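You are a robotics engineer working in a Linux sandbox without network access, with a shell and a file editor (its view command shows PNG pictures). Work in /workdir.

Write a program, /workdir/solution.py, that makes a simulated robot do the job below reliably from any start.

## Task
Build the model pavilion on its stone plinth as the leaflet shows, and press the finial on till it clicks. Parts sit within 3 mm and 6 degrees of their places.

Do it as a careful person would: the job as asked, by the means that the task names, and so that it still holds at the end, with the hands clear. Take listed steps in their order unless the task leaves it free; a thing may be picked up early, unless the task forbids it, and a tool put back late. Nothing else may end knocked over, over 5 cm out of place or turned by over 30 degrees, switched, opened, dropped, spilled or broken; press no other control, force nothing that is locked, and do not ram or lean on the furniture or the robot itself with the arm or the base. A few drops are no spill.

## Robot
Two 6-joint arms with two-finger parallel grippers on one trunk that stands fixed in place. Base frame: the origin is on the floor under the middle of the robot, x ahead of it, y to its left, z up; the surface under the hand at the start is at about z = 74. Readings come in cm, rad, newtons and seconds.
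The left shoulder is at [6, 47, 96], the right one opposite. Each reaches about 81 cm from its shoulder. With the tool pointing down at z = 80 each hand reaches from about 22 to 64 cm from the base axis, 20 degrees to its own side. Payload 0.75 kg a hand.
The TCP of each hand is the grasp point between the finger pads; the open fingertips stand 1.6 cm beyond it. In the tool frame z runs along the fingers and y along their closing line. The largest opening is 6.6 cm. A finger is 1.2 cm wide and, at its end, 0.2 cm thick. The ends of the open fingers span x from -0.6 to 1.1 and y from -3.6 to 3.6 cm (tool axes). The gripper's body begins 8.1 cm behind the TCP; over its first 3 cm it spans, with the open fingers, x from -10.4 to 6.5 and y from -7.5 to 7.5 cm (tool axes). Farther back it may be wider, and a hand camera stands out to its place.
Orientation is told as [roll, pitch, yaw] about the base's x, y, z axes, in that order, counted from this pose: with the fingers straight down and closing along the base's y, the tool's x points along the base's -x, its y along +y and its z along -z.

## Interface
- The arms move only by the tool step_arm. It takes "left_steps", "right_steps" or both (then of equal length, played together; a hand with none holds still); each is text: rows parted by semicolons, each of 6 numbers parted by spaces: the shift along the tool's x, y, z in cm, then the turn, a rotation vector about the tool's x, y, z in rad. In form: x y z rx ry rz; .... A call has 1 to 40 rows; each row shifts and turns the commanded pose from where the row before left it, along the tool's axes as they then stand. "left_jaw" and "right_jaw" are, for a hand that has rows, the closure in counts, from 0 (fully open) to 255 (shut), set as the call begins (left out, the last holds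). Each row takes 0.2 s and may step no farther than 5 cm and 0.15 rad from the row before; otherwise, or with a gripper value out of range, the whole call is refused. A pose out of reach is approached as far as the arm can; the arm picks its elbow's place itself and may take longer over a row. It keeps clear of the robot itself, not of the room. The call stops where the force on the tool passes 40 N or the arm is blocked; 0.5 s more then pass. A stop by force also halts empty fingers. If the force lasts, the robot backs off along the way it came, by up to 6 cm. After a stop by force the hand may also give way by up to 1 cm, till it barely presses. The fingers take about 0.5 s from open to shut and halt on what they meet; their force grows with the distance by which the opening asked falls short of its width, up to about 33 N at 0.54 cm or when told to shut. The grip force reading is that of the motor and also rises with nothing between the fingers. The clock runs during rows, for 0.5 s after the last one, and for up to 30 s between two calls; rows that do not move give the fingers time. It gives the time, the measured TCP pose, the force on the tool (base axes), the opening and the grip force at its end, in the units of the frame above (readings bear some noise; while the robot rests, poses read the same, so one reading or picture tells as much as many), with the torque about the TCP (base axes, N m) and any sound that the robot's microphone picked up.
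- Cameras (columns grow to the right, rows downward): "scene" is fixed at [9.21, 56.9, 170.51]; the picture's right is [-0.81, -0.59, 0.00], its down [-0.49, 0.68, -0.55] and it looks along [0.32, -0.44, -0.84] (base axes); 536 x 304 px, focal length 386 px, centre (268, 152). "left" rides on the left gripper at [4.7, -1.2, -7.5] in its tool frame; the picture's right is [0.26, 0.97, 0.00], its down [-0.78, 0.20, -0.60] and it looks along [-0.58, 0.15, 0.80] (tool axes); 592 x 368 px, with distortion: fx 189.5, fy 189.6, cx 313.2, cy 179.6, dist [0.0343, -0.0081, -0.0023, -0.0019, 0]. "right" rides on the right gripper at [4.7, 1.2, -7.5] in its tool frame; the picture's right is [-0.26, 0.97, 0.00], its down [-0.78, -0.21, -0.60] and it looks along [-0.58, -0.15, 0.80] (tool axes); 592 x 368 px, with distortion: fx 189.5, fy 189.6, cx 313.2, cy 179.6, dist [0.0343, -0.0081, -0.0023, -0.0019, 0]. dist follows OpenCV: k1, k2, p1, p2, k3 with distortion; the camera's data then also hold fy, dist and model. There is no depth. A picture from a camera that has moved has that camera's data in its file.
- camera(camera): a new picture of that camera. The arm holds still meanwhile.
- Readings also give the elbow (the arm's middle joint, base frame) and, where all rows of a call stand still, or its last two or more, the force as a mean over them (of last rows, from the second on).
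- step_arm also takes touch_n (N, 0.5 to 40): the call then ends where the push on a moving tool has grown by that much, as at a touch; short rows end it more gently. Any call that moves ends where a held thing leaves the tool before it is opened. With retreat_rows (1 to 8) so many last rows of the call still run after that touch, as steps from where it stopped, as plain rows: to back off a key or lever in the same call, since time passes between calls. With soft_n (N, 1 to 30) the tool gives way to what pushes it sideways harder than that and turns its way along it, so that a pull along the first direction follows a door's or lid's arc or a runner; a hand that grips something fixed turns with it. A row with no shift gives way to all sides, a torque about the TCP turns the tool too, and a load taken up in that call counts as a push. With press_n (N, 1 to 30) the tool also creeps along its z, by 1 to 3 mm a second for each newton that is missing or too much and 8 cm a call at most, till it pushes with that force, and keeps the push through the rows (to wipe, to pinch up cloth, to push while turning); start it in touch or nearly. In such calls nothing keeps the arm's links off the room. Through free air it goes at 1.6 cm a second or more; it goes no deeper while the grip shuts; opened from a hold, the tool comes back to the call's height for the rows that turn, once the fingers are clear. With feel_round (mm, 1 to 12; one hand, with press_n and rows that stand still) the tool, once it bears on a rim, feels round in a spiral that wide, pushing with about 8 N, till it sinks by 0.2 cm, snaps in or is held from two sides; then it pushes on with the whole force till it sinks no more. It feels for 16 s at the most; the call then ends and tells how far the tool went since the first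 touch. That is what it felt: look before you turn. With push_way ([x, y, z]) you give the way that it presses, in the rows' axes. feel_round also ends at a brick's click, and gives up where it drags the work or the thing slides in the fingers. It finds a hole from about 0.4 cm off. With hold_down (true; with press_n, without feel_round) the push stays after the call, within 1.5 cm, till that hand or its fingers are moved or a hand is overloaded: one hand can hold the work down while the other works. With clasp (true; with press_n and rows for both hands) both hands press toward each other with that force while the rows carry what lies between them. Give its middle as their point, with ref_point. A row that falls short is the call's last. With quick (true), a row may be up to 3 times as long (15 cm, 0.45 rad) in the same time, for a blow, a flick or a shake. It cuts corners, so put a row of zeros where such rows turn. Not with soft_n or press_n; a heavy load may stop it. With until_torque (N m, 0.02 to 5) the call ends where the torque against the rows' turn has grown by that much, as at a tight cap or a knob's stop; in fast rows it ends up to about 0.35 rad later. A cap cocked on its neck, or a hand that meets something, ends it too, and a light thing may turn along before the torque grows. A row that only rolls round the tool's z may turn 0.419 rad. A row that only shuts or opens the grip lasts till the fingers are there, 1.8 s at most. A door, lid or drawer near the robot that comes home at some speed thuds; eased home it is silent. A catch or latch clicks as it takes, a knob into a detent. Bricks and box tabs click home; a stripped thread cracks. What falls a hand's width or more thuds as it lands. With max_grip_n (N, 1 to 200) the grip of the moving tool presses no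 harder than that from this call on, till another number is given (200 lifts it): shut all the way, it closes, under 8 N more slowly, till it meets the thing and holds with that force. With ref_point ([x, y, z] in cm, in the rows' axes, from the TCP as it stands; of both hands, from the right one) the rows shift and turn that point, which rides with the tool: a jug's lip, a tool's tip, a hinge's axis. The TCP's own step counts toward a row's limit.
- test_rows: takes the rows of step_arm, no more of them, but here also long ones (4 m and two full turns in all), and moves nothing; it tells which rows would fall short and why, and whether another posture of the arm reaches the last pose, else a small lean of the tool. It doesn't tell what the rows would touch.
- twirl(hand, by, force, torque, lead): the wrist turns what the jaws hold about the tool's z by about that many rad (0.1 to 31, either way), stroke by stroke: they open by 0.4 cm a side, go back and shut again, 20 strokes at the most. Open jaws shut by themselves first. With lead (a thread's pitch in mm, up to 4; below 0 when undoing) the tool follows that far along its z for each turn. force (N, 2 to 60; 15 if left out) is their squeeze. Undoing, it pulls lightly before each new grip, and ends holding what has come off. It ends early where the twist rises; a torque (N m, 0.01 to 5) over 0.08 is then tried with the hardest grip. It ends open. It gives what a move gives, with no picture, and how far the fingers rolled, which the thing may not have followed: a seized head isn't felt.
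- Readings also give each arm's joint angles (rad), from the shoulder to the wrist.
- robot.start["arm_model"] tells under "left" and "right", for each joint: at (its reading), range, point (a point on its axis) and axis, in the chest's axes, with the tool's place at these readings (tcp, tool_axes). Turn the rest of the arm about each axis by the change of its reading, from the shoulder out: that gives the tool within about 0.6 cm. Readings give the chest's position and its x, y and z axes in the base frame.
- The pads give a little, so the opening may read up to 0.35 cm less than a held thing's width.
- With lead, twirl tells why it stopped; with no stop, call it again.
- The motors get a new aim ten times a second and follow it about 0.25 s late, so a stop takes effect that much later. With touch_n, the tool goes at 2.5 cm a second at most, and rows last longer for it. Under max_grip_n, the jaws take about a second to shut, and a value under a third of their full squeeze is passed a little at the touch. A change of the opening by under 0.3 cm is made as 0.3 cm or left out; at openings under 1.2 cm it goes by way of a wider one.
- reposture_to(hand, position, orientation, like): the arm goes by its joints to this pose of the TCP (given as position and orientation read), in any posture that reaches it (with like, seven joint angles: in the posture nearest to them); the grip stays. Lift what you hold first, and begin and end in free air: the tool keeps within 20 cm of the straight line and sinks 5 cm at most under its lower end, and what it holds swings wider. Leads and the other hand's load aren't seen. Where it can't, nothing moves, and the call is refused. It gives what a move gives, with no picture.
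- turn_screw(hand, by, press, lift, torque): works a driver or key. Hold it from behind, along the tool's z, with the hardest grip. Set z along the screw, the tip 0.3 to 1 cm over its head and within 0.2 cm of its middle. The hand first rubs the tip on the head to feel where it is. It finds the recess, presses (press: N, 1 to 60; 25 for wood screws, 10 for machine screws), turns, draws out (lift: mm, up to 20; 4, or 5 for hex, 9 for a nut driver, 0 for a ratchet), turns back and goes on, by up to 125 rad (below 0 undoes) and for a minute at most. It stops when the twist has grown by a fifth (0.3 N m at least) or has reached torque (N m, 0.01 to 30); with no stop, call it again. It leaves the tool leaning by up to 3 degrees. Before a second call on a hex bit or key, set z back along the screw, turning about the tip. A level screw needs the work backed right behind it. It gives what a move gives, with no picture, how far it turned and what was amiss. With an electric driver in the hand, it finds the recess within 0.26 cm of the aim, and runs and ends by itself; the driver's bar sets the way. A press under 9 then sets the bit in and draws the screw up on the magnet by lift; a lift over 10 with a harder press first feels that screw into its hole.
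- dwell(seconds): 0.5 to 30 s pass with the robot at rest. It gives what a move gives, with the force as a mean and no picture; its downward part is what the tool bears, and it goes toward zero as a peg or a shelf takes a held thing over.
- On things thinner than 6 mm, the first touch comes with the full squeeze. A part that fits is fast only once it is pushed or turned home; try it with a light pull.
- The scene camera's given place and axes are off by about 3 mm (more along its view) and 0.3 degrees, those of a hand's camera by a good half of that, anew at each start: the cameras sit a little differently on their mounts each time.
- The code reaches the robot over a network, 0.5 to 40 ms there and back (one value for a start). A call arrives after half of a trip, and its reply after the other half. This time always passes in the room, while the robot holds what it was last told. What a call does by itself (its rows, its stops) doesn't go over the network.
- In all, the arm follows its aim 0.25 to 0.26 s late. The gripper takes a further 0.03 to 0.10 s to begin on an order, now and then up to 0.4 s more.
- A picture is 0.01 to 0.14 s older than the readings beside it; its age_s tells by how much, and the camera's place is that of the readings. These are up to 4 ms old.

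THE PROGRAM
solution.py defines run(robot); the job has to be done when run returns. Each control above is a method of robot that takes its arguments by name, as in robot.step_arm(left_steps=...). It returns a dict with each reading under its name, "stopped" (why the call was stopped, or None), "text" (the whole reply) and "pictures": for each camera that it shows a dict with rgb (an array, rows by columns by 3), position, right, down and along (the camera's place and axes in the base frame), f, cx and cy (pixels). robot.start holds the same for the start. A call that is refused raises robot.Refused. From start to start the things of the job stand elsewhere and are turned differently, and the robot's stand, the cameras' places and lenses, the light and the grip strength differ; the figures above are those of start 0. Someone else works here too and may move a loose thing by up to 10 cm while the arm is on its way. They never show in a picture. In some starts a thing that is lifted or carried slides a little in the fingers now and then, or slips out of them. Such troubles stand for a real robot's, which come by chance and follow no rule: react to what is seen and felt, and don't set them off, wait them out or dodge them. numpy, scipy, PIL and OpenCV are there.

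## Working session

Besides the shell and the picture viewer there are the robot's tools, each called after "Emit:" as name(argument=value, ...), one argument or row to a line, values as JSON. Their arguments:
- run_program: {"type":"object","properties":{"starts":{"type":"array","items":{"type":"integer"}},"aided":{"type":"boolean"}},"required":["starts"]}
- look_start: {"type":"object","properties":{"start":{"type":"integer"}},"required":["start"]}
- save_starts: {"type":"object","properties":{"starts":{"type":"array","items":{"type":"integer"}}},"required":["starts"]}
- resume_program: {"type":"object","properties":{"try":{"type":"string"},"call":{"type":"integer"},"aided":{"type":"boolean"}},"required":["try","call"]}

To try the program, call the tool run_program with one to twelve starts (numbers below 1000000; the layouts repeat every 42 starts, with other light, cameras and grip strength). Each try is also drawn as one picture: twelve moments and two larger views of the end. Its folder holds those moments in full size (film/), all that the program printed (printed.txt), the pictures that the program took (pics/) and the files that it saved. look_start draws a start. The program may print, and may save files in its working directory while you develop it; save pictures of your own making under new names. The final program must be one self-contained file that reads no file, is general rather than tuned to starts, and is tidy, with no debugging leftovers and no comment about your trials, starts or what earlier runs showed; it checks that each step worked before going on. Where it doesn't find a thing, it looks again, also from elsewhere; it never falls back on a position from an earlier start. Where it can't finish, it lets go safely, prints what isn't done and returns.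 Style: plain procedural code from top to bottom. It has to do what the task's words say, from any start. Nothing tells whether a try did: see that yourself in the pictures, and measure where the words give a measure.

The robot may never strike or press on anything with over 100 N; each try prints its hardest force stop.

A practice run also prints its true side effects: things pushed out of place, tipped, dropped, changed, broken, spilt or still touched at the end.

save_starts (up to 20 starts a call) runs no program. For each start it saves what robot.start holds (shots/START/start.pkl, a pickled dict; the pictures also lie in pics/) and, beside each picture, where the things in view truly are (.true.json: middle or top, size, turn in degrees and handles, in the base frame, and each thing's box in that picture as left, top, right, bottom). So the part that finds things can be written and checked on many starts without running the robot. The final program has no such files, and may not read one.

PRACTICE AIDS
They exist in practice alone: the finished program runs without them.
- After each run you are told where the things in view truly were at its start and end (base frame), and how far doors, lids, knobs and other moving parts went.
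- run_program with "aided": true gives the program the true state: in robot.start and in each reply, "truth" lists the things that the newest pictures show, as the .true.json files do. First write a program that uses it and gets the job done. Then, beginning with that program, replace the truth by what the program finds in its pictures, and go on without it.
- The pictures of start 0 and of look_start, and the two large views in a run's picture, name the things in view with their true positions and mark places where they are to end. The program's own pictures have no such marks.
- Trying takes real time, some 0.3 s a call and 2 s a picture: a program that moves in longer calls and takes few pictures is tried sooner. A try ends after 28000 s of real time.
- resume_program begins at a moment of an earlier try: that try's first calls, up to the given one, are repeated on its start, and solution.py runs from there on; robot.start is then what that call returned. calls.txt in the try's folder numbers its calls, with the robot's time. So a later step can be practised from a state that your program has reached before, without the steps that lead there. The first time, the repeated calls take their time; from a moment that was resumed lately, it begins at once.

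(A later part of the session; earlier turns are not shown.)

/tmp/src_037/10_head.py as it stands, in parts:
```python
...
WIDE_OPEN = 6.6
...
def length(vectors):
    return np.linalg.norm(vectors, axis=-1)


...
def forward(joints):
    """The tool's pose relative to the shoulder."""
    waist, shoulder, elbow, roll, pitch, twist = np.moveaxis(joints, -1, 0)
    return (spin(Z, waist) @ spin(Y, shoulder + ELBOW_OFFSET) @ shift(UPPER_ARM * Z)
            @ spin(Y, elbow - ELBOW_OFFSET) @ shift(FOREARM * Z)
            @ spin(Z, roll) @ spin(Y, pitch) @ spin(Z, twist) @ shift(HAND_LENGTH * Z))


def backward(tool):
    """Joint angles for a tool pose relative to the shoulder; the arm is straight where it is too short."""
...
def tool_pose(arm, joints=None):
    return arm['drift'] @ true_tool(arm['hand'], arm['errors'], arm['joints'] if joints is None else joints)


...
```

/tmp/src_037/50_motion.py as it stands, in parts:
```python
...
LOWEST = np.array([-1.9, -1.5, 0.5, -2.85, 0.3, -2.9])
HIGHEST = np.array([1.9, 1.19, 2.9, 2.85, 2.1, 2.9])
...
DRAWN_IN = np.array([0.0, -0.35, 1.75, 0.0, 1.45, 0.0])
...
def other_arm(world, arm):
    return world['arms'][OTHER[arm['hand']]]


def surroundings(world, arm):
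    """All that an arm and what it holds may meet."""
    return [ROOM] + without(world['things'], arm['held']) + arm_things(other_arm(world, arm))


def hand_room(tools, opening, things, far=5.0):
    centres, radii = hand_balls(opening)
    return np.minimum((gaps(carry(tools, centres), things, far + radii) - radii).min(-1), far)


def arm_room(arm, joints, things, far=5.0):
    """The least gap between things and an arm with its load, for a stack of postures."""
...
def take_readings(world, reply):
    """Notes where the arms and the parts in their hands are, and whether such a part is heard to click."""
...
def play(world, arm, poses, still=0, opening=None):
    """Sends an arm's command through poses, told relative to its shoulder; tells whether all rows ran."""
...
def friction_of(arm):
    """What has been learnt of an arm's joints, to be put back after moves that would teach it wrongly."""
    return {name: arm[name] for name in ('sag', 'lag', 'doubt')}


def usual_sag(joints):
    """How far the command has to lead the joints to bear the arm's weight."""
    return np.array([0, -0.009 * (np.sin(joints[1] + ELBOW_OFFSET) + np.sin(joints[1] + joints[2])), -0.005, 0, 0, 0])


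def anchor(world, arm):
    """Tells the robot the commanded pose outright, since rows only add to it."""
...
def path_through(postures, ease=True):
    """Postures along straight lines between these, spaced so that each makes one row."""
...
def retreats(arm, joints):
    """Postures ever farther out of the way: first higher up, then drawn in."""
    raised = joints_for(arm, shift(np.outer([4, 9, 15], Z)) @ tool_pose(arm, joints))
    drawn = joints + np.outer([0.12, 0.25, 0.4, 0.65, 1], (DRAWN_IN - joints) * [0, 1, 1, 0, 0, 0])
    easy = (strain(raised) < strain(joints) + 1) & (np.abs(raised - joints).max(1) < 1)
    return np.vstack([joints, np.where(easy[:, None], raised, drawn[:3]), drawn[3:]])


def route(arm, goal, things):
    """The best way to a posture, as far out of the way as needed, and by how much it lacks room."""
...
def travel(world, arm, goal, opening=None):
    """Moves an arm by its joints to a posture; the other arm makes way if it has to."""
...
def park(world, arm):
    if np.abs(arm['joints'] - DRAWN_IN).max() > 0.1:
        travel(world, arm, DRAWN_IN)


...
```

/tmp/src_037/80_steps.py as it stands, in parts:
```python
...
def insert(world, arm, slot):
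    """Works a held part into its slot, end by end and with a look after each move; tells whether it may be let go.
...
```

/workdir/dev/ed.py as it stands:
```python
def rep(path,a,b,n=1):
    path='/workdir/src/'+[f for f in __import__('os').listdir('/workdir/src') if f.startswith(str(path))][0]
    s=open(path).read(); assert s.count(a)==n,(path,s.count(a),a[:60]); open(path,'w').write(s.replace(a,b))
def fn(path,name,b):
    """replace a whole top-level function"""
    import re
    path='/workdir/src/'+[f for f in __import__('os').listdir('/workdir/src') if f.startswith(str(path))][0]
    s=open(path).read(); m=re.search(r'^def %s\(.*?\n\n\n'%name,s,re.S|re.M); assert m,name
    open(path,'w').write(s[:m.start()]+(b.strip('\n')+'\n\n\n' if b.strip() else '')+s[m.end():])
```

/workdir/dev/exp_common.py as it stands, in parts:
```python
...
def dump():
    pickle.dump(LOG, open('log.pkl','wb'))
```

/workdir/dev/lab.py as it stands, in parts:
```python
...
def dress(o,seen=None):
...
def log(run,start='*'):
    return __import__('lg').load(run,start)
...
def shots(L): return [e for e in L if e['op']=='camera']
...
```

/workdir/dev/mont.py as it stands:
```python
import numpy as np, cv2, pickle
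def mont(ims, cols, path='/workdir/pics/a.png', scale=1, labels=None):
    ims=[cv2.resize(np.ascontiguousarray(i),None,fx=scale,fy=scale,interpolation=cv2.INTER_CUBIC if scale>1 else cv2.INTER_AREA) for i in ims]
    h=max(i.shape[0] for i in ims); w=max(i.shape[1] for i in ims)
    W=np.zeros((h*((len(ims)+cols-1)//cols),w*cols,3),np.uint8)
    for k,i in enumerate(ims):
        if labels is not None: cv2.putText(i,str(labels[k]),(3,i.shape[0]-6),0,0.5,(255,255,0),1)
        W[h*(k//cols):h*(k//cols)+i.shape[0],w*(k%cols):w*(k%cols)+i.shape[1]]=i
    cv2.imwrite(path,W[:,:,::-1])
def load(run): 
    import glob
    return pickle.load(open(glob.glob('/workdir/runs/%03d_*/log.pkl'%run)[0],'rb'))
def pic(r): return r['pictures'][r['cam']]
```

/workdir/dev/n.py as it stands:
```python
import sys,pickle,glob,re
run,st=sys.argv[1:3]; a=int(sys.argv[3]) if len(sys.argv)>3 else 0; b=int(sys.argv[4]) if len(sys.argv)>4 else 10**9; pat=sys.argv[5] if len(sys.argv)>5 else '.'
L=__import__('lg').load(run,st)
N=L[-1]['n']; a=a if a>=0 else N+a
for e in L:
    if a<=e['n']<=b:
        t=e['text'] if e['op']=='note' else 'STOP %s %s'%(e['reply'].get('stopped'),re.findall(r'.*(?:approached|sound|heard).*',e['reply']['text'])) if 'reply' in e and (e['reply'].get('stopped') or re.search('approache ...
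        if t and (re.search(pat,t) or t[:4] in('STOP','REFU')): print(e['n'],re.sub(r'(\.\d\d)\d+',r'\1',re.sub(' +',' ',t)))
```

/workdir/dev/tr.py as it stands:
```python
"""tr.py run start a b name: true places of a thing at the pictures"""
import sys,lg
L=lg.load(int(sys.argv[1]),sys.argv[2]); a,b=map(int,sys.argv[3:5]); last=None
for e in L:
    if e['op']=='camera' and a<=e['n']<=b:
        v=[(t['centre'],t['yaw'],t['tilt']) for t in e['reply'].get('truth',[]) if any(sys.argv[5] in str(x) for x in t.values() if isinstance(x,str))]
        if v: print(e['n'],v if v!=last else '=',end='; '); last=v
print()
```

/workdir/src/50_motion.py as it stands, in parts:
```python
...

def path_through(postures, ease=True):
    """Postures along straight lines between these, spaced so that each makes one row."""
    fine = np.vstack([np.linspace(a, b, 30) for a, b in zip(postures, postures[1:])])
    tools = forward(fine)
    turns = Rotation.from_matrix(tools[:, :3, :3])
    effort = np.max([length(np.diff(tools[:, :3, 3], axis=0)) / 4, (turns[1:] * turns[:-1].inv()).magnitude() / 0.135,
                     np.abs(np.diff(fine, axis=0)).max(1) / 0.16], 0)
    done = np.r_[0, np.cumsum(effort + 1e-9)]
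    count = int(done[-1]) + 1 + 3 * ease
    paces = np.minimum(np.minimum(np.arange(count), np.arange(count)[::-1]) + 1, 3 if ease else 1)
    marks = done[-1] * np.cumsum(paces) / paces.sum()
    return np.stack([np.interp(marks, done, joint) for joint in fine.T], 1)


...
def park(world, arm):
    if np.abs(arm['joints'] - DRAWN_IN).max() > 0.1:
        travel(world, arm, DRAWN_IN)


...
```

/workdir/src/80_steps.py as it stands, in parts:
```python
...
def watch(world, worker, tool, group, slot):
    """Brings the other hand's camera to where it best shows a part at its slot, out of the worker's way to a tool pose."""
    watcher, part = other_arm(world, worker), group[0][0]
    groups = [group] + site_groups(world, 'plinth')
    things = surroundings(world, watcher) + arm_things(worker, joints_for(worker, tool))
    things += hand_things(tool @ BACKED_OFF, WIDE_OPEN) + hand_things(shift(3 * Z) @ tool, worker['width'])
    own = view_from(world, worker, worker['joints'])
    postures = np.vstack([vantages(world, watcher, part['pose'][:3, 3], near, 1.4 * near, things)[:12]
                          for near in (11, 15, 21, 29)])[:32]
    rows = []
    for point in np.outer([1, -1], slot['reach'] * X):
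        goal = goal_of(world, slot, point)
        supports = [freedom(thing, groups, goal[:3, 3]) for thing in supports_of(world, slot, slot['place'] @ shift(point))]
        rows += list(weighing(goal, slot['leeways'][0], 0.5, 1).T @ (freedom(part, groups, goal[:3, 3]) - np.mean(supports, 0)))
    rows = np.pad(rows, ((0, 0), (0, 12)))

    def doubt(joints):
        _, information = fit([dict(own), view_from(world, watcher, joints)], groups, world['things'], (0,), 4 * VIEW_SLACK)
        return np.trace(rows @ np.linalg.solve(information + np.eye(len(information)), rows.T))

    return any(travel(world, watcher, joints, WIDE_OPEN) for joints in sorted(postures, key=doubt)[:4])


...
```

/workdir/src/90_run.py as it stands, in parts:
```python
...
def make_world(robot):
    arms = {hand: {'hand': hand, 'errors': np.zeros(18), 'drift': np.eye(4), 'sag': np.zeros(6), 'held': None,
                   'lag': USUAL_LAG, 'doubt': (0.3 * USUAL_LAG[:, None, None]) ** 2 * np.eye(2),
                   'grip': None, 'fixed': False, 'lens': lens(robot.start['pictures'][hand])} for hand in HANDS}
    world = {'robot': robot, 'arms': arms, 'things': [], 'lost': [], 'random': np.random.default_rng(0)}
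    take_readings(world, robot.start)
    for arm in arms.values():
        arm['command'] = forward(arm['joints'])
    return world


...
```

```bash
cd /workdir/dev; cat lab.py | head -60; python3 n.py 037 58 1168 1186 | cut -c1-220; python3 tr.py 037 58 1165 1190 roof | cut -c1-200
```

```text
import os; os.environ["OPENBLAS_NUM_THREADS"]=os.environ["OMP_NUM_THREADS"]="1"
import sys,glob,pickle,time,os
sys.path.insert(0,'/workdir/dev')
from mont import *
for f in sorted(glob.glob('/workdir/src/[0-9]*.py')): exec(compile(open(f).read(),f,'exec'))
np.set_printoptions(linewidth=200,suppress=True,precision=3)
def read_joints(r,h):
    T=shift(np.array(r[h+'_position'])-SHOULDER[h]); T[:3,:3]=Rotation.from_euler('xyz',r[h+'_orientation']).as_matrix()@np.diag([-1.,1,-1])
    return backward(T)
X14=pickle.load(open('/workdir/dev/X14.pkl','rb'))
def oldview(r):
    h=r['cam']; p=pic(r); arm={'hand':h,'errors':X14[h],'joints':read_joints(r['read'],h),'lens':lens(p),'drift':np.eye(4)}
    v=make_view(p,tool_pose(arm)@camera_mount(h,X14[h]),finger_mask(arm,r['read'][h+'_width'])); v['rgb']=p['rgb']; v['arm']=arm; v['blockers']=[]
    return v
def overlay(v,things,scene=None,size=(440,330),match=True,zoom=None,at=None):
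    scene=scene or things
    rgb=(255*(v['light']/65535)**(1/2.2)).astype(np.uint8)
    P,ok=project(v,carry(things[0]['pose'],things[0]['shape']['points']) if at is None else at)
    P=np.clip(P,0,v['size']); lo,hi=P.min(0)-8,P.max(0)+8; c=(lo+hi)/2; k=zoom or min(7,(np.array(size)/(hi-lo)).min())
    o=np.array(size)/2-k*c
    im=cv2.warpAffine(rgb,np.c_[k*np.eye(2),o],size,flags=cv2.INTER_CUBIC)
    for t in things:
        e=outline(v,t,scene); off,s=match_edges(v,e,3)
        for p,b,r,d,g in zip(e['pixels'],e['border'],e['rim'],off,s):
            col=((0,255,255) if b or r else (60,60,255)) if g and abs(d)<1 else ((255,0,255) if b or r else (160,160,160))
            cv2.circle(im,tuple((16*(k*p+o)).astype(int)),16,col,-1,cv2.LINE_AA,4)
    return im
def ray(v,uv):
    K=np.array([[v['focal'][0],0,v['centre'][0]],[0,v['focal'][1],v['centre'][1]],[0,0,1]])
    n=cv2.undistortPoints(np.array(uv,float).reshape(-1,1,2),K,v['distortion']).ravel()
    return unit(v['pose'][:3,:3]@np.r_[n,1])
def tri(obs):
    A=0;b=0
    for v,uv in obs:
        d=ray(v,uv); M=np.eye(3)-np.outer(d,d); A=A+M; b=b+M@v['pose'][:3,3]
    return np.linalg.solve(A,b)
def fit_shape(views,build,par,poses,extra=(),slack=(.3,.3,.02,.002,.002,.05),its=6,sd=0.3,vs=(.04,.04,.04,.002,.002,.002)):
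    """joint fit of shape parameters, poses and views"""
    names=list(par); x=np.array([par[n] for n in names],float); x0=x.copy()
    things=[{'shape':build(**par),'pose':p} for p in poses]; scene=things+list(extra)
    fit(views,[([t],np.diag(slack)) for t in things],scene,(10,6,4),vs)
    n=len(x); N=n+6*len(things)+6*len(views); tot=np.zeros(N)
    from scipy.spatial import cKDTree
    for it in range(its):
        span=[6,4,3,3,2,2,2,2,2,2][it]; sh=build(**dict(zip(names,x)))
        for t in things: t['shape']=sh
        D=[]
        key=lambda E:np.c_[E[:,:3],E[:,6:9]+E[:,9:12]]
        for k in range(n):
            E2=build(**dict(zip(names,x+1e-3*np.eye(n)[k])))['edges']; d,i=cKDTree(key(E2)).query(key(sh['edges']))
            D.append(np.where((d<0.02)[:,None],(E2[i,:3]-sh['edges'][:,:3])/1e-3,0))
        D=np.array(D); Js=[];ms=[]
        for vi,v in enumerate(views):
            for ti,t in enumerate(things):
                e=outline(v,t,scene); off,s=match_edges(v,e,span); P=e['points'][s]
                pull=np.stack([((project(v,P+0.001*a)[0]-e['pixels'][s])*e['normals'][s]).sum(1)/0.001 for a in np.eye(3)],1)
                J=np.zeros((len(P),N)); J[:,:n]=np.einsum('kij,ij->ik',D[:,e['index'][s]]@t['pose'][:3,:3].T,pull)*sd
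                J[:,n+6*ti:n+6*ti+6]=np.c_[pull,np.cross(P-t['pose'][:3,3],pull)]*slack
                o=n+6*len(things)+6*vi; J[:,o:o+6]=-np.c_[pull,np.cross(P-v['pose'][:3,3],pull)]*vs
                Js.append(J);ms.append(off[s])
1169 travel[1167] right [ 0.85 0.86 0.57 -0.35 1.4 2.07] 6.60 -> True 0.3s
1170  inspect column 0.98 [-0.37 -0.11 -0.13]
1170  inspect column 0.87 [-0.48 0.18 -0.16]
1170  inspect column 0.93 [-0.24 0.03 -0.24 ]
1170  inspect column 0.94 [-0.19 0.00 -0.17]
1170  inspect railing 0.87 [ 0.38 0.27 -0.14]
1170  inspect railing 0.80 [ 0.62 -0.80 -0.09]
1170  inspect railing 0.86 [-0.70 -0.51 -0.11]
1170  inspect table 0.69 [-0.78 -0.24 0.32]
1170  inspect beam 0.22 [-0.20 -0.14 -0.13]
1170  inspect beam 0.24 [-0.18 0.07 -0.18]
1170  inspect large roof 0.82 [-0.31 0.04 -0.15]
1170  inspect beam 0.54 [ 0.36 -0.55 -0.30]
1170  inspect beam 0.55 [ 0.11 -0.21 -0.28 ]
1170 look_over[1144] -> [0] 4.0s
1170 nudge[1170] lantern@[37.7 -6. 74. ] lantern@ -> False 0.0s
1170 plan_for[1170] [1] 0.00 -> plan(0.42 right lantern@[37.7 -6. 74. ]) 0.1s
1172 travel[1170] right [ 1.21 0.51 2.09 -1.82 0.63 2.45] 6.60 -> True 0.3s
1173 measure[1172] -> [0.67 1. ] 0.1s
1174 glide[1173] right 0.60 5.80 -> True 0.0s
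1175 glide[1174] right 0.30 -> True 0.0s
1176 glide[1175] right 0.17 -> True 0.0s
1177 close_on[1173] right lantern@[37.2 -5.9 74. ] 5.80 -> True 0.0s
1178 glide[1177] right -> True 0.0s
1179 glide[1178] right -> True 0.0s
1179 pick_up[1170] plan(0.42 right lantern@[37.2 -5.9 77. ]) -> True 0.4s
1179  move_on [0.14 inf inf]
1181 travel[1179] right [ 0.99 0.44 1.4 -0.93 0.85 1.35] -> True 0.5s
1182 measure[1181] -> [0.82 1. ] 0.1s
1182  grip [ 2.24 1.18 -3.40 -51.76 172.71 -5.52]
1183 glide[1182] right 0.90 -> True 0.0s
1184 glide[1183] right 0.30 -> True 0.0s
1184 approach[1179] right lantern@ -> True 0.5s
1186 travel[1184] left [-0.54 0.76 0.85 -0.93 1.25 0.51] 6.60 -> True 0.1s
1186 watch[1184] right ([1] .) lantern@ -> True 2.2s
1167 [([48.6, -6.1, 88.5], -174.0, 0), ([34.4, -41.8, 76.7], -65.0, 0)]; 1170 =; 1173 =; 1182 [([50.2, -6.2, 89.2], -172.0, 0), ([34.4, -41.8, 76.7], -65.0, 0)]; 1187 =; 1188 =; 
```

```bash
cd /workdir/dev; sed -n '/^def log/,$p' lab.py | head -60; cat tail.py | head -90
```

```text
def log(run,start='*'):
    return __import__('lg').load(run,start)
def rgb_of(e): return cv2.imdecode(e['reply']['pictures'][e['kw']['camera']]['rgb'],1)
def view_of(e,world=None):
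    w=dress(e['world']); h=e['kw']['camera']; p=dict(e['reply']['pictures'][h],rgb=rgb_of(e))
    if world:
        for k in HANDS: w['arms'][k]['errors']=world['arms'][k]['errors']
    class R:
        def camera(s,camera): return {'pictures':{h:p}}
    v=look(dict(w,robot=R()),w['arms'][h]); v['rgb']=p['rgb']; v['n']=e['n']; return v
def shots(L): return [e for e in L if e['op']=='camera']
def notes(L,a=0,b=1e9):
    for e in L:
        if e['op']=='note' and a<=e['n']<=b: print(e['n'],e['text'])
def note(*a): print(*a)
def resurvey(L,G):
    """runs survey again on logged pictures"""
    S=shots(L); w=dress(pickle.loads(pickle.dumps(S[0]['world']))); w['things']=[]
    S=[e for e in S if len(e['world']['things'])<3][:20]
    V=[view_of(e,w) for e in S]; first=[v for v,e in zip(V,S) if not e['world']['things']]
    keep={k:G[k] for k in ('overview','views_around','park')}
    G['overview']=lambda *a:list(first); G['park']=lambda *a:None
    G['views_around']=lambda w,arm,*a:[v for v in V[len(first):] if v['hand']==arm['hand']]
    ok=survey(w,0); G.update(keep)
    return ok,w,V
G=globals()
def eul(T): return Rotation.from_matrix(T[:3,:3]).as_euler('xyz',True)
def surveyed(st):
    w,V=dress(pickle.load(open('/workdir/dev/sv%d.pkl'%st,'rb')))
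    for v in V:
        n=colours_in(v)
        v.update(light=n['light'],maps=n['maps'],blind=v['blind'])
    return w,V
SV=[14,3,11,31,38,35,22]
def layout(st): 
    w=dress(pickle.load(open('/workdir/dev/layouts.pkl','rb'))[st])
    for a in w['arms'].values(): a['joints']=DRAWN_IN.copy()
    w['plinth']['seen']=UPRIGHT; w['front']=min(carry(t['pose'],t['shape']['points'])[:,0].min() for t in w['things'])
    return w
if os.path.exists('/workdir/pics/a.png'): os.remove('/workdir/pics/a.png')

MM=np.array([10,10,10,1000,1000,1000])
def upgrade(w):
    rack=[t for t in w['things'] if t['kind']=='rack']
    for t in w['things']:
        if 'site' in t: continue
        if 'place' in t: t['site']='plinth'
        elif t['kind']=='rack': t.update(site='rack',place=UPRIGHT)
        elif rack and not among(t,[a['held'] for a in w['arms'].values()]):
            for k,p in IN_RACK:
                if k==t['kind'] and length((rack[0]['pose']@p-t['pose'])[:3,3])<1: t.update(site='rack',place=p)
    return w
def replayed(L,n,count=2):
    """the world before the measurement whose first picture is call n, with a robot that gives its pictures"""
    S=[e for e in shots(L) if e['n']>=n][:count]; w=fixed_places(upgrade(dress(pickle.loads(pickle.dumps(S[-1]["world"])))))
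    P={e['kw']['camera']:dict(e['reply']['pictures'][e['kw']['camera']],rgb=rgb_of(e)) for e in S}
    class R:
        def camera(s,camera): return {'pictures':P}
    w['robot']=R(); return w,[w['arms'][e['kw']['camera']] for e in S]
def fixed_places(w):


# ================= development harness
import pickle as _pk, time as _time, traceback as _tb, copy as _copy, zlib as _zl, base64 as _b64
_F=[0,550,9999]; _LOG=[]; _W=[None]; _N=[0]
def _strip(o,memo=None):
    memo={} if memo is None else memo
    if id(o) in memo: return memo[id(o)]
    if isinstance(o,dict):
        d=memo[id(o)]={}
        for k,v in o.items():
            if k not in ('shape','robot','light','maps','blind'): d[k]=_strip(v,memo)
        return d
    if isinstance(o,(list,tuple)): return type(o)(_strip(v,memo) for v in o)
    return _copy.deepcopy(o)
def _dress(o,seen=None):
    seen=set() if seen is None else seen
    if id(o) in seen: return o
    if isinstance(o,dict):
        seen.add(id(o))
        for v in list(o.values()): _dress(v,seen)
        if 'kind' in o and 'pose' in o: o['shape']=SHAPES[o['kind']]
    elif isinstance(o,(list,tuple)):
        for v in o: _dress(v,seen)
    return o
def note(*a):
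    _LOG.append({'op':'note','n':_N[0],'text':' '.join(np.array2string(np.asarray(x),precision=3,suppress_small=True,max_line_width=200) if isinstance(x,(np.ndarray,float,np.floating)) else str(x) for x in a)})
class _Spy:
    def __init__(s,r): s.r=r; s.start=r.start; s.Refused=r.Refused
    def __getattr__(s,name):
        def f(**kw):
            if _N[0]-_F[0]>_F[1] or _N[0]>_F[2]: raise RuntimeError('slot takes too long')
            _N[0]+=1; e={'op':name,'kw':kw,'n':_N[0],'cpu':_time.process_time()}; _LOG.append(e)
            r=getattr(s.r,name)(**kw); e['reply']=q=dict(r); name=='camera' or q.pop('truth',0)
            if r.get('pictures'): q['pictures']={k:dict(p,rgb=cv2.imencode('.png',p['rgb'])[1]) for k,p in r['pictures'].items()}
            w=_W[0]
            if w:
                if name=='camera': e['world']=_strip(w)
                e['cmd']={h:a['command'].copy() for h,a in w['arms'].items()}
            return r
        return f
_mk=make_world
def make_world(robot):
    _W[0]=_mk(robot); return _W[0]
def _brief(x):
    if isinstance(x,dict) and 'cost' in x: return 'plan(%.2f %s %s)'%(x['cost'],_brief(x.get('arm')),_brief(x.get('part')))
    if isinstance(x,dict): return x.get('kind') and '%s@%s'%(x['kind'],x['pose'][:3,3].round(1) if 'pose' in x else '') or x.get('hand') or ('' if 'arms' in x else '{}')
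    if isinstance(x,tuple): return '('+' '.join(_brief(v) for v in x)+')'
    if isinstance(x,(float,np.floating)): return '%.2f'%x
    if isinstance(x,np.ndarray): return str(x.round(2)) if x.size<7 else '.'
    if isinstance(x,list): return str(np.round(x,2)) if x and isinstance(x[0],float) else '[%d]'%len(x)
    return str(x)
def _trace(name,snap=False):
    f=globals().get(name)
    if f is None: return
    def g(*a,**k):
        if name=='fill': _F[0]=_N[0]
        if snap and _W[0]: _LOG.append({'op':'snap','name':name,'n':_N[0],'state':_strip((_W[0],a[1:]))})
        n=_N[0]; t=_time.process_time(); r=f(*a,**k); note('%s[%d]'%(name,n),*[b for b in map(_brief,a) if len(b)>1 and name!='measure'],'->',_brief(r),'%.1fs'%(_time.process_time()-t)); return r
    globals()[name]=g
_measure=measure
def measure(world,arms,groups,*a):
    r=_measure(world,arms,groups,*a); _LOG.append({'op':'fit','n':_N[0],'world':_strip(world),'part':([i for i,t in enumerate(world['things']) if t is groups[0][0][0]]+[0])[0]}); return r
def _resume(robot,blob):
    w,a=_dress(_pk.loads(_zl.decompress(_b64.b64decode(blob)))); w['robot']=robot; _W[0]=w; return w,a
_run=globals().get('run')
def run(robot):
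    t=_time.time()
    try: (globals().get('trial') or _run)(_Spy(robot))
    except Exception as x: print(repr(x),_tb.extract_tb(x.__traceback__)[-1][1:3]); note(" < ".join("%s:%d"%(f.name,f.lineno) for f in _tb.extract_tb(x.__traceback__)[::-1]),repr(x))
    if _W[0]: _LOG.append({'op':'snap','name':'end','n':_N[0],'state':_strip((_W[0],()))})
    print('calls',_N[0],'pictures',sum(e['op']=='camera' for e in _LOG),'cpu %.0f real %.0f'%(_time.process_time(),_time.time()-t))
    b=_pk.dumps(_LOG)
    for k in range(0,len(b),30000000): open('log.part%02d'%(k//30000000),'wb').write(b[k:k+30000000])
```

```bash
cd /workdir/dev; cat > /tmp/a.py <<'E'
exec(open('lab.py').read())
L=log('037',58)
e=[e for e in shots(L) if e['n']==1182][0]
w=dress(e['world']); arm=w['arms']['right']; goal=arm['joints'].copy()
r=[x for x in L if x['op']=='step_arm' and x['n']==1179][0]
take_readings(w,r['reply'])
things=surroundings(w,arm)
post,lack=route(arm,goal,things)
print(lack,np.array(post))
path=path_through(post)
T=tool_pose(arm,path)
for p,t in zip(path,T):
    print(t[:3,3], (t@arm['grip'])[:3,3], arm_room(arm,p[None],things,5), hand_room(t,arm['width'],things))
for x in L:
    if x['op'] in('step_arm','reposture_to') and 1173<x['n']<1183: print(x['n'],x['op'],x['reply']['right_ft_force'],x['reply']['right_position'],x['reply']['text'][:0], re.findall('heard.*',x['reply']['text']), x['reply']['stopped'])
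print([ (t['kind'],t['pose'][:3,3]) for t in w['things'] if 'roof' in t['kind']])
E
python3 /tmp/a.py; python3 show.py 037:58 full 1173 1182
```

```text
1.7201399835639168 [[ 1.155  0.61   1.901 -1.647  0.632  2.291]
 [ 1.155  0.507  1.905 -1.516  0.63   2.127]
 [ 0.98  -0.35   1.75  -0.922  0.852  1.35 ]
 [ 0.98   0.455  1.403 -0.922  0.852  1.35 ]]
[36.874 -6.017 82.021] [37.225 -5.887 78.249] [1.834] 2.8102971297881765
[36.85  -6.032 84.494] [37.199 -5.901 80.721] [1.786] 1.7857273906212803
[37.796 -6.121 88.136] [38.248 -5.878 84.38 ] [-0.094] -0.09418985080452658
[38.693 -6.465 91.795] [39.251 -6.109 88.063] [0.252] 2.6794921047089044
[39.436 -7.067 95.454] [40.094 -6.6   91.75 ] [3.131] 5.0
[40.014 -7.916 99.093] [40.764 -7.343 95.422] [5.] 5.0
[ 40.415  -9.    102.692] [41.249 -8.323 99.057] [5.] 5.0
[ 40.629 -10.307 106.231] [ 41.541  -9.526 102.636] [5.] 5.0
[ 40.647 -11.82  109.692] [ 41.631 -10.936 106.14 ] [5.] 5.0
[ 40.461 -13.524 113.057] [ 41.51  -12.535 109.551] [5.] 5.0
[ 40.063 -15.4   116.308] [ 41.173 -14.306 112.853] [5.] 5.0
[ 39.449 -17.43  119.43 ] [ 40.615 -16.229 116.029] [5.] 5.0
[ 38.615 -19.594 122.405] [ 39.834 -18.283 119.064] [5.] 5.0
[ 38.341 -20.521 123.858] [ 39.565 -19.176 120.532] [5.] 5.0
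[ 39.968 -18.05  121.504] [ 41.081 -16.872 118.077] [5.] 5.0
[ 41.477 -15.756 118.903] [ 42.479 -14.746 115.39 ] [5.] 5.0
[ 42.86  -13.651 116.081] [ 43.75  -12.809 112.494] [5.] 5.0
[ 44.11  -11.745 113.062] [ 44.89  -11.07  109.414] [5.] 5.0
[ 45.223 -10.045 109.869] [ 45.892  -9.536 106.173] [5.] 5.0
[ 46.195  -8.557 106.528] [ 46.755  -8.214 102.795] [5.] 5.0
[ 47.022  -7.287 103.06 ] [47.474 -7.107 99.3  ] [5.] 5.0
[ 47.492  -6.563 100.688] [47.873 -6.49  96.917] [5.] 5.0
[47.703 -6.237 99.486] [48.048 -6.219 95.711] [4.583] 5.0
1174 step_arm [0.1, -5.4, 3.1] [33.54, -7.12, 79.7]  [] None
1175 step_arm [-3.4, -4.9, 3.3] [35.23, -6.58, 78.5]  [] None
1176 step_arm [-2.3, -5.0, 4.3] [36.91, -6.24, 77.4]  [] None
1177 step_arm [-2.1, -3.0, 3.0] [36.92, -6.09, 77.39]  [] None
1178 step_arm [2.7, 6.4, -6.5] [36.92, -6.04, 77.94]  [] None
1179 step_arm [2.4, 6.3, -5.9] [36.95, -6.03, 80.44]  [] None
1180 reposture_to [2.3, 6.2, -4.9] [36.9, -6.15, 80.37]  [] None
1181 step_arm [-5.3, -7.4, -1.3] [47.9, -6.06, 99.41]  [] None
[('large roof', array([47.931, -5.924, 85.884])), ('small roof', array([ 33.869, -41.708,  74.   ]))]
```

View /workdir/pics/a.png

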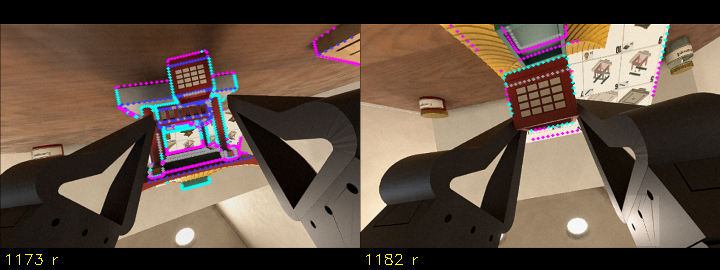

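```bash
cd /workdir/dev; cat lg.py; cat > routes.py <<'E'
exec(open('lab.py').read())
out=[]
for run in sys.argv[2:]:
  for d in sorted(glob.glob('/workdir/*/%s_start*'%run)):
    st=int(d.split('start')[-1])
    try: L=log(run,st)
    except Exception as x: print(run,st,x); continue
    C=[e for e in L if e['op'] in('camera','step_arm','reposture_to') and 'reply' in e]
    byn={e['n']:e for e in C}
    for e in L:
        m=e['op']=='note' and re.match(r'travel\[(\d+)\] (\w+) \[(.*?)\].*-> (\w+)',e['text'])
        if not m: continue
        n0=int(m[1]); hand=m[2]; goal=np.array(m[3].split(),float)
        if n0<45: continue
        nxt=next((c for c in C if c['n']>e['n'] and c['op']=='camera'),None)
        prev=byn.get(e['n']-1 if m[4]=='True' else e['n'])
        if nxt is None or prev is None or nxt['n']>e['n']+7: continue
        w=dress(pickle.loads(pickle.dumps(nxt['world']))); arm=w['arms'][hand]
        take_readings(w,prev['reply'])
        post,lack=route(arm,goal,surroundings(w,arm))
        if lack>0:
            fine=np.vstack([np.linspace(a,b,30) for a,b in zip(post,post[1:])])
            room=arm_room(arm,fine,surroundings(w,arm),3)
            print(run,st,e['n'],hand,arm['held'] and arm['held']['kind'],m[4],'lack %.2f min %.2f ends %.2f %.2f'%(lack,room.min(),room[0],room[-1]),flush=True)
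            out.append((run,st,e['n'],hand,goal,nxt['world'],{k:v for k,v in prev['reply'].items() if k!='pictures'}))
    pickle.dump(out,open('/tmp/routes%s.pkl'%sys.argv[1],'wb'))
E
(python3 routes.py a 037 035 > /tmp/ra.txt 2>&1 &); (python3 routes.py b 036 034 > /tmp/rb.txt 2>&1 &); sleep 240; cat /tmp/ra.txt /tmp/rb.txt | wc -l;  cat /tmp/ra.txt /tmp/rb.txt | awk '$10<1.2' | head -60
```

```text
import glob,pickle
def load(run,st):
    d='/workdir/runs/%03d_start%s/'%(int(run),st); parts=sorted(glob.glob(d+'log.part*')) or [d+'log.pkl']
    return pickle.loads(b''.join(open(p,'rb').read() for p in parts))
3069
037 51 458 right column True lack 0.00 min 1.19 ends 1.19 3.00
037 55 1069 left lantern True lack 0.50 min 0.77 ends 0.77 3.00
037 56 82 right None False lack 2.01 min 0.95 ends 3.00 2.62
037 56 480 left None True lack 0.00 min 0.80 ends 0.80 3.00
037 56 1031 left None True lack 1.50 min 1.12 ends 3.00 3.00
037 58 187 left None True lack 0.00 min 0.40 ends 0.40 3.00
037 58 690 right None True lack 0.00 min 0.98 ends 0.98 3.00
037 58 1181 right lantern True lack 1.60 min -0.23 ends 0.55 3.00
037 61 1192 right finial False lack 1.97 min -0.22 ends 1.38 3.00
037 61 1192 right finial False lack 1.97 min -0.22 ends 1.38 3.00
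037 61 1192 right finial False lack 1.97 min -0.22 ends 1.38 3.00
037 61 1192 right finial False lack 1.97 min -0.22 ends 1.38 3.00
037 61 1192 right finial False lack 1.97 min -0.22 ends 1.38 3.00
037 61 1192 right finial False lack 1.96 min -0.22 ends 1.38 3.00
037 61 1202 right None True lack 0.00 min -0.67 ends -0.67 3.00
037 61 1329 right finial True lack 0.00 min 0.90 ends 0.90 3.00
037 63 1153 right finial True lack 0.00 min 0.78 ends 0.88 3.00
037 68 60 left None True lack 0.00 min 0.55 ends 0.55 3.00
037 68 405 left None True lack 0.00 min 0.81 ends 3.00 0.81
037 68 460 right None True lack 0.00 min 1.19 ends 1.19 3.00
036 19 1143 left None True lack 1.85 min 1.17 ends 3.00 2.88
036 19 1266 right None True lack 0.00 min 1.19 ends 1.19 3.00
036 43 240 right None True lack 1.04 min 0.61 ends 3.00 0.61
036 43 345 right None False lack 3.21 min -0.20 ends 3.00 2.72
036 44 696 left beam True lack 0.00 min -0.18 ends -0.18 3.00
036 44 946 right None True lack 0.00 min 1.06 ends 1.06 3.00
036 44 1034 left None True lack 0.00 min 0.90 ends 0.90 3.00
036 45 640 right None False lack 2.10 min 0.58 ends 3.00 2.88
036 47 762 right None True lack 0.00 min 1.17 ends 1.17 3.00
036 48 827 right None True lack 0.00 min 0.83 ends 0.83 3.00
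036 49 238 right None True lack 0.00 min -0.76 ends -0.76 3.00
036 49 803 right None True lack 0.00 min -0.40 ends 3.00 -0.40
036 50 266 right None True lack 0.00 min -0.45 ends -0.45 3.00
036 54 553 left beam True lack 0.00 min 0.98 ends 0.98 3.00
```

```bash
cd /workdir/dev; sleep 120; cat /tmp/ra.txt /tmp/rb.txt | wc -l; grep -c '037 58' /tmp/ra.txt; python3 n.py 037 58 45 9999 'travel\[' | wc -l; cat /tmp/ra.txt /tmp/rb.txt | awk '$8>0.01' | wc -l;  cat /tmp/ra.txt /tmp/rb.txt | awk '$8>0.8' | head -50; grep '037 58' /tmp/ra.txt | head -5
```

```text
4395
230
261
143
037 51 788 right None True lack 0.81 min 2.37 ends 3.00 2.76
037 51 1258 right large roof True lack 0.00 min 2.95 ends 2.95 3.00
037 51 1396 right small roof True lack 0.00 min 2.94 ends 2.94 3.00
037 52 1309 right large roof True lack 0.00 min 2.24 ends 2.24 3.00
037 52 1443 right small roof True lack 0.00 min 2.98 ends 2.98 3.00
037 55 1001 right large roof True lack 0.00 min 2.82 ends 2.82 3.00
037 55 1138 right small roof True lack 0.00 min 2.86 ends 2.86 3.00
037 56 82 right None False lack 2.01 min 0.95 ends 3.00 2.62
037 56 965 right large roof True lack 0.00 min 3.00 ends 3.00 3.00
037 56 1031 left None True lack 1.50 min 1.12 ends 3.00 3.00
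037 56 1096 right small roof True lack 0.00 min 0.92 ends 0.92 3.00
037 58 1120 right large roof True lack 0.00 min 3.00 ends 3.00 3.00
037 58 1181 right lantern True lack 1.60 min -0.23 ends 0.55 3.00
037 58 1295 right small roof True lack 0.00 min 3.00 ends 3.00 3.00
037 59 851 left None True lack 1.20 min 1.60 ends 3.00 2.55
037 59 939 right large roof True lack 0.00 min 3.00 ends 3.00 3.00
037 59 1074 right small roof True lack 0.00 min 2.94 ends 2.94 3.00
037 61 984 right large roof True lack 0.00 min 2.87 ends 2.87 3.00
037 61 1124 right small roof True lack 0.00 min 3.00 ends 3.00 3.00
037 61 1192 right finial False lack 1.97 min -0.22 ends 1.38 3.00
037 61 1192 right finial False lack 1.97 min -0.22 ends 1.38 3.00
037 61 1192 right finial False lack 1.97 min -0.22 ends 1.38 3.00
037 61 1192 right finial False lack 1.97 min -0.22 ends 1.38 3.00
037 61 1192 right finial False lack 1.97 min -0.22 ends 1.38 3.00
037 61 1192 right finial False lack 1.96 min -0.22 ends 1.38 3.00
037 63 629 right None True lack 1.01 min 1.99 ends 3.00 3.00
037 63 963 right large roof True lack 0.00 min 2.93 ends 2.93 3.00
037 63 1010 right None True lack 0.85 min 2.00 ends 3.00 2.70
037 63 1087 right small roof True lack 0.00 min 3.00 ends 3.00 3.00
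037 68 359 right None True lack 1.00 min 1.71 ends 3.00 2.38
037 79 84 right None True lack 1.77 min 1.16 ends 3.00 3.00
037 79 424 right None False lack 2.88 min -0.15 ends 3.00 3.00
037 79 695 right None False lack 3.02 min -0.26 ends 3.00 3.00
037 79 697 right None True lack 2.08 min 0.72 ends 3.00 3.00
037 79 1138 right large roof True lack 0.00 min 3.00 ends 3.00 3.00
037 79 1267 right small roof True lack 0.00 min 2.18 ends 2.18 3.00
035 10 351 right None True lack 1.59 min 1.40 ends 3.00 3.00
035 10 1182 right large roof True lack 0.00 min 2.20 ends 2.20 3.00
035 10 1265 right small roof True lack 0.00 min 3.00 ends 3.00 3.00
035 15 832 right large roof True lack 0.00 min 2.95 ends 2.95 3.00
035 15 919 right small roof True lack 0.00 min 2.98 ends 3.00 3.00
035 15 924 left None True lack 0.97 min 1.65 ends 3.00 3.00
035 18 230 right None True lack 1.04 min 2.06 ends 3.00 2.78
035 18 932 left lantern True lack 0.98 min 1.97 ends 2.83 3.00
035 18 973 right small roof True lack 0.00 min 3.00 ends 3.00 3.00
035 31 489 right None True lack 1.25 min 1.63 ends 3.00 3.00
036 19 974 right large roof True lack 0.00 min 2.93 ends 2.93 3.00
036 19 1098 right small roof True lack 0.00 min 3.00 ends 3.00 3.00
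036 19 1143 left None True lack 1.85 min 1.17 ends 3.00 2.88
036 42 285 right None True lack 0.88 min 1.70 ends 1.96 3.00
037 58 48 right None True lack 0.00 min 3.00 ends 3.00 3.00
037 58 51 right None True lack 0.00 min 3.00 ends 3.00 3.00
037 58 53 left None True lack 0.00 min 2.49 ends 3.00 2.49
037 58 56 left None True lack 0.00 min 2.23 ends 2.23 3.00
037 58 59 left None True lack 0.00 min 3.00 ends 3.00 3.00
```

```bash
cd /workdir/dev; python3 n.py 037 58 700 9999 'nudge\[.*True' | head -2; n=$(python3 n.py 037 58 700 9999 'nudge\[.*True' | head -1 | sed 's/.*nudge\[\([0-9]*\)\].*/\1/'); python3 n.py 037 58 $n $((n+25)) | cut -c1-150; cat > /tmp/a.py <<'E'
exec(open('lab.py').read())
R=pickle.load(open('/tmp/routesa.pkl','rb'))
for run,st,n,hand,goal,w,reply in R[:6]:
    w=dress(w); take_readings(w,reply); arm=w['arms'][hand]
    print(route(arm,goal,surroundings(w,arm))[1])
E
python3 /tmp/a.py
```

```text
784 nudge[759] beam@[53.2 -5.6 87.6] beam@ -> True 5.8s
807 nudge[784] beam@[53.2 -5.7 87.6] beam@ -> True 4.8s
759 measure[757] -> [0.91 0.89 0.84] 1.0s
759 check[757] beam@[53. -5.6 87.6] beam@ -> None 1.0s
759 seat[713] right beam@ -> None 9.1s
759  height 1.29 [ -4.14 -1.97 10.00 43.64 109.11 -24.63]
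761 travel[759] left [ 0. -0.35 1.75 0. 1.45 0. ] -> True 0.1s
763 travel[759] right [ 0.27 0.52 1.56 1.02 0.92 -1.04] -> True 0.4s
765 travel[763] right [ 0. -0.35 1.75 0. 1.45 0. ] -> True 0.1s
767 travel[763] left [-0.74 0.9 0.7 -0.52 0.86 2.08] 6.60 -> True 0.5s
767 watch[763] right ([1] .) beam@ -> True 2.7s
769 measure[767] -> [0.9 0.83 0.74] 1.0s
769  height 1.27 [ -4.10 -0.88 9.86 43.95 94.45 -23.10]
771 glide[769] right 0.60 None -> True 0.0s
772 glide[771] right 0.30 -> True 0.0s
778 glide[772] right 0.17 -> True 0.0s
778  nudge [-7.60 0. 0.8 ] [1. 0. 0.] 0.87
780 shove[778] right [0. 0. 0.] -> None 0.0s
781 glide[780] right -> True 0.0s
782 glide[781] right -> True 0.0s
784 measure[782] -> [0.85 0.76 0.86] 1.3s
784 check[782] beam@[53.2 -5.6 87.6] beam@ -> None 1.3s
784 nudge[759] beam@[53.2 -5.6 87.6] beam@ -> True 5.8s
784  height 1.24 [ -3.88 -0.97 9.53 40.76 131.02 -25.90]
4.440892098500626e-16
4.440892098500626e-16
4.440892098500626e-16
4.440892098500626e-16
4.440892098500626e-16
4.440892098500626e-16
```

```bash
cd /workdir/dev; pkill -f routes.py; cat > /tmp/e.py <<'E'
from ed import *
fn(50,'route','''def route(world, arm, goal):
    """Postures on a way to goal that goes as far out of the way as needed; None if no way has room enough.

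    Where none of the plain ways has all the room that is wanted, the best one is bent at random to gain more.
    """
    things, ends = surroundings(world, arm), np.array([arm['joints'], goal])
    end_room, end_places = arm_room(arm, ends, things, 3), tool_pose(arm, ends)[:, :3, 3]

    def lack(postures):
        path = path_through(postures, 0.5)
        away = length(tool_pose(arm, path)[:, None, :3, 3] - end_places)
        wanted = np.minimum(2.9, (end_room - 0.3 + 0.15 * away).min(1))
        return np.linalg.norm(np.maximum(wanted - arm_room(arm, path, things, 3), 0) / np.maximum(wanted, 1), 6)

    leaving, arriving, best, least = retreats(arm, ends[0]), retreats(arm, goal), None, np.inf
    plain = sorted(itertools.product(range(len(leaving)), repeat=2), key=length)
    for count in range(len(plain) + 250):
        if count < len(plain):
            way = np.r_[np.linspace(ends[0], leaving[plain[count][0]], 3), np.linspace(arriving[plain[count][1]], goal, 3)]
        else:
            way, k = best.copy(), 1 + count % 4
            way[k] = np.clip(way[k] + world['random'].normal(0, 0.07 * np.repeat([1, 3], 3)), LOWEST, HIGHEST)
        if (lacking := lack(way)) < least - 0.005:
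            best, least = way, lacking
        if least < 0.001 * (count + 1):
            break
    return best if least < 0.7 else None
''')
fn(50,'travel','''def travel(world, arm, goal, opening=None, alone=True):
    """Moves an arm by its joints to a posture; if it is to be alone, the other arm first makes way unless it holds a part."""
    if alone and not other_arm(world, arm)['held']:
        park(world, other_arm(world, arm))
    postures = route(world, arm, goal)
    if postures is None:
        return False
    anchor(world, arm)
    arm['drift'] = np.eye(4)
    lag = np.clip((goal - path_through(postures)[-3]) / 0.01, -1, 1) * arm['lag']
    commands = [backward(arm['command'])] + [joints + usual_sag(joints) + lag for joints in postures[1:]]
    friction = friction_of(arm)
    if not play(world, arm, forward(path_through(commands)), 2, opening):
        return False
    arm.update(friction, sag=usual_sag(goal) + 0.7 * (goal - arm['joints']))
    return True
''')
rep(50,"travel(world, arm, DRAWN_IN)","travel(world, arm, DRAWN_IN, alone=False)")
rep(80,"travel(world, watcher, joints, WIDE_OPEN)","travel(world, watcher, joints, WIDE_OPEN, alone=False)")
rep(90,"'grip': None, 'fixed': False, 'lens'","'grip': None, 'lens'")
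rep(50,'''def path_through(postures, ease=True):
    """Postures along straight lines between these, spaced so that each makes one row."""''','''def path_through(postures, pace=1.0):
    """Postures along straight lines between these, spaced so that each makes one row, and closer at both ends."""''')
rep(50,"count = int(done[-1]) + 1 + 3 * ease","count = int(done[-1] / pace) + 4")
rep(50,"+ 1, 3 if ease else 1)","+ 1, 3)")
E
grep -n "ease=\|path_through(" ../src/*; python3 -c "import sys; sys.path.insert(0,'.'); exec(open('/tmp/e.py').read())"
cat > /tmp/a.py <<'E'
exec(open('lab.py').read())
k=sys.argv[1]
R=pickle.load(open('/tmp/routes%s.pkl'%k,'rb'))
keep={tuple(l.split()[:3]):l for l in open('/tmp/r%s.txt'%k) if 'lack' in l and float(l.split('lack')[1].split()[0])>0.45}
out=[]
for run,st,n,hand,goal,w,reply in R:
    l=keep.pop((run,str(st),str(n)),None)
    if not l: continue
    out.append((run,st,n,hand,goal,w,reply))
    w=dress(pickle.loads(pickle.dumps(w))); take_readings(w,reply); arm=w['arms'][hand]
    t=time.time(); post=route(w,arm,goal)
    if post is None: print(l.strip(),'=> None %.1fs'%(time.time()-t)); continue
    fine=np.vstack([np.linspace(a,b,30) for a,b in zip(post,post[1:])])
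    print(l.strip(),'=> %.2f rows %d %.1fs'%(arm_room(arm,fine,surroundings(w,arm),3).min(),len(path_through(post)),time.time()-t))
pickle.dump(out,open('/tmp/routes%s.pkl'%k,'wb'))
E
python3 /tmp/a.py a > /tmp/oa.txt 2>&1 & python3 /tmp/a.py b > /tmp/ob.txt 2>&1; wait; cat /tmp/oa.txt /tmp/ob.txt | sort -k8 -n -r | head -36;  cat /tmp/oa.txt /tmp/ob.txt | wc -l
```

```text
../src/50_motion.py:135:def path_through(postures, ease=True):
../src/50_motion.py:164:        path = path_through(postures)
../src/50_motion.py:179:    crowded = arm_room(arm, path_through(postures), arm_things(other)).min() < 2
../src/50_motion.py:189:    lag = np.clip((goal - path_through(postures)[-3]) / 0.01, -1, 1) * arm['lag']
../src/50_motion.py:192:    if not play(world, arm, forward(path_through(commands)), 2, opening):
034 28 847 right None False lack 3.96 min -1.24 ends 3.00 2.59 => 2.59 rows 42 0.4s
034 27 642 right None False lack 3.43 min -0.83 ends 3.00 3.00 => 2.70 rows 37 0.5s
034 22 440 left None False lack 3.23 min -0.23 ends 3.00 2.87 => 2.68 rows 36 0.3s
036 43 345 right None False lack 3.21 min -0.20 ends 3.00 2.72 => 2.69 rows 41 0.4s
034 27 359 right None False lack 3.18 min -0.40 ends 3.00 2.44 => 2.44 rows 42 0.4s
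036 45 640 right None False lack 2.10 min 0.58 ends 3.00 2.88 => 2.88 rows 32 0.7s
036 19 1143 left None True lack 1.85 min 1.17 ends 3.00 2.88 => 2.88 rows 33 0.3s
036 54 558 right None True lack 1.57 min 1.38 ends 3.00 2.90 => 2.77 rows 42 0.4s
036 48 284 right None True lack 1.39 min 1.54 ends 3.00 3.00 => 3.00 rows 25 0.2s
036 46 412 right None True lack 1.39 min 1.72 ends 3.00 2.60 => 2.58 rows 28 0.4s
036 48 301 right None True lack 1.37 min 1.60 ends 3.00 3.00 => 3.00 rows 19 0.2s
036 49 189 right None True lack 1.32 min 1.60 ends 3.00 1.62 => 1.62 rows 28 0.3s
034 22 188 right None True lack 1.30 min 1.63 ends 3.00 3.00 => 3.00 rows 30 0.6s
036 48 609 right None True lack 1.15 min 1.75 ends 3.00 2.74 => 2.74 rows 44 0.8s
034 25 84 right None True lack 1.15 min 1.74 ends 3.00 2.57 => 2.46 rows 46 0.6s
034 22 123 right None True lack 1.08 min 1.73 ends 3.00 3.00 => 3.00 rows 22 0.2s
034 25 416 right None True lack 1.05 min 1.93 ends 3.00 3.00 => 2.87 rows 24 0.3s
036 43 240 right None True lack 1.04 min 0.61 ends 3.00 0.61 => 0.61 rows 28 0.3s
034 22 483 right None True lack 0.95 min 1.93 ends 3.00 3.00 => 3.00 rows 35 0.2s
036 42 285 right None True lack 0.88 min 1.70 ends 1.96 3.00 => 1.96 rows 26 0.2s
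034 27 604 right None True lack 0.82 min 2.03 ends 3.00 3.00 => 3.00 rows 20 0.2s
036 48 879 left None True lack 0.78 min 2.03 ends 3.00 2.66 => 2.66 rows 36 0.5s
034 22 256 left None True lack 0.77 min 1.87 ends 3.00 2.93 => 2.93 rows 28 0.2s
036 46 452 right None True lack 0.74 min 1.98 ends 3.00 3.00 => 3.00 rows 31 0.3s
036 43 626 right None True lack 0.74 min 2.31 ends 3.00 2.93 => 2.93 rows 42 0.5s
036 42 591 right None True lack 0.69 min 2.22 ends 3.00 3.00 => 2.99 rows 32 0.2s
036 49 768 left None True lack 0.60 min 2.08 ends 3.00 3.00 => 2.77 rows 23 0.2s
034 27 564 right None True lack 0.52 min 2.06 ends 3.00 2.77 => 2.49 rows 43 0.9s
Traceback (most recent call last):
EOFError: Ran out of input
  File "/tmp/a.py", line 3, in <module>
    R=pickle.load(open('/tmp/routes%s.pkl'%k,'rb'))
32
```

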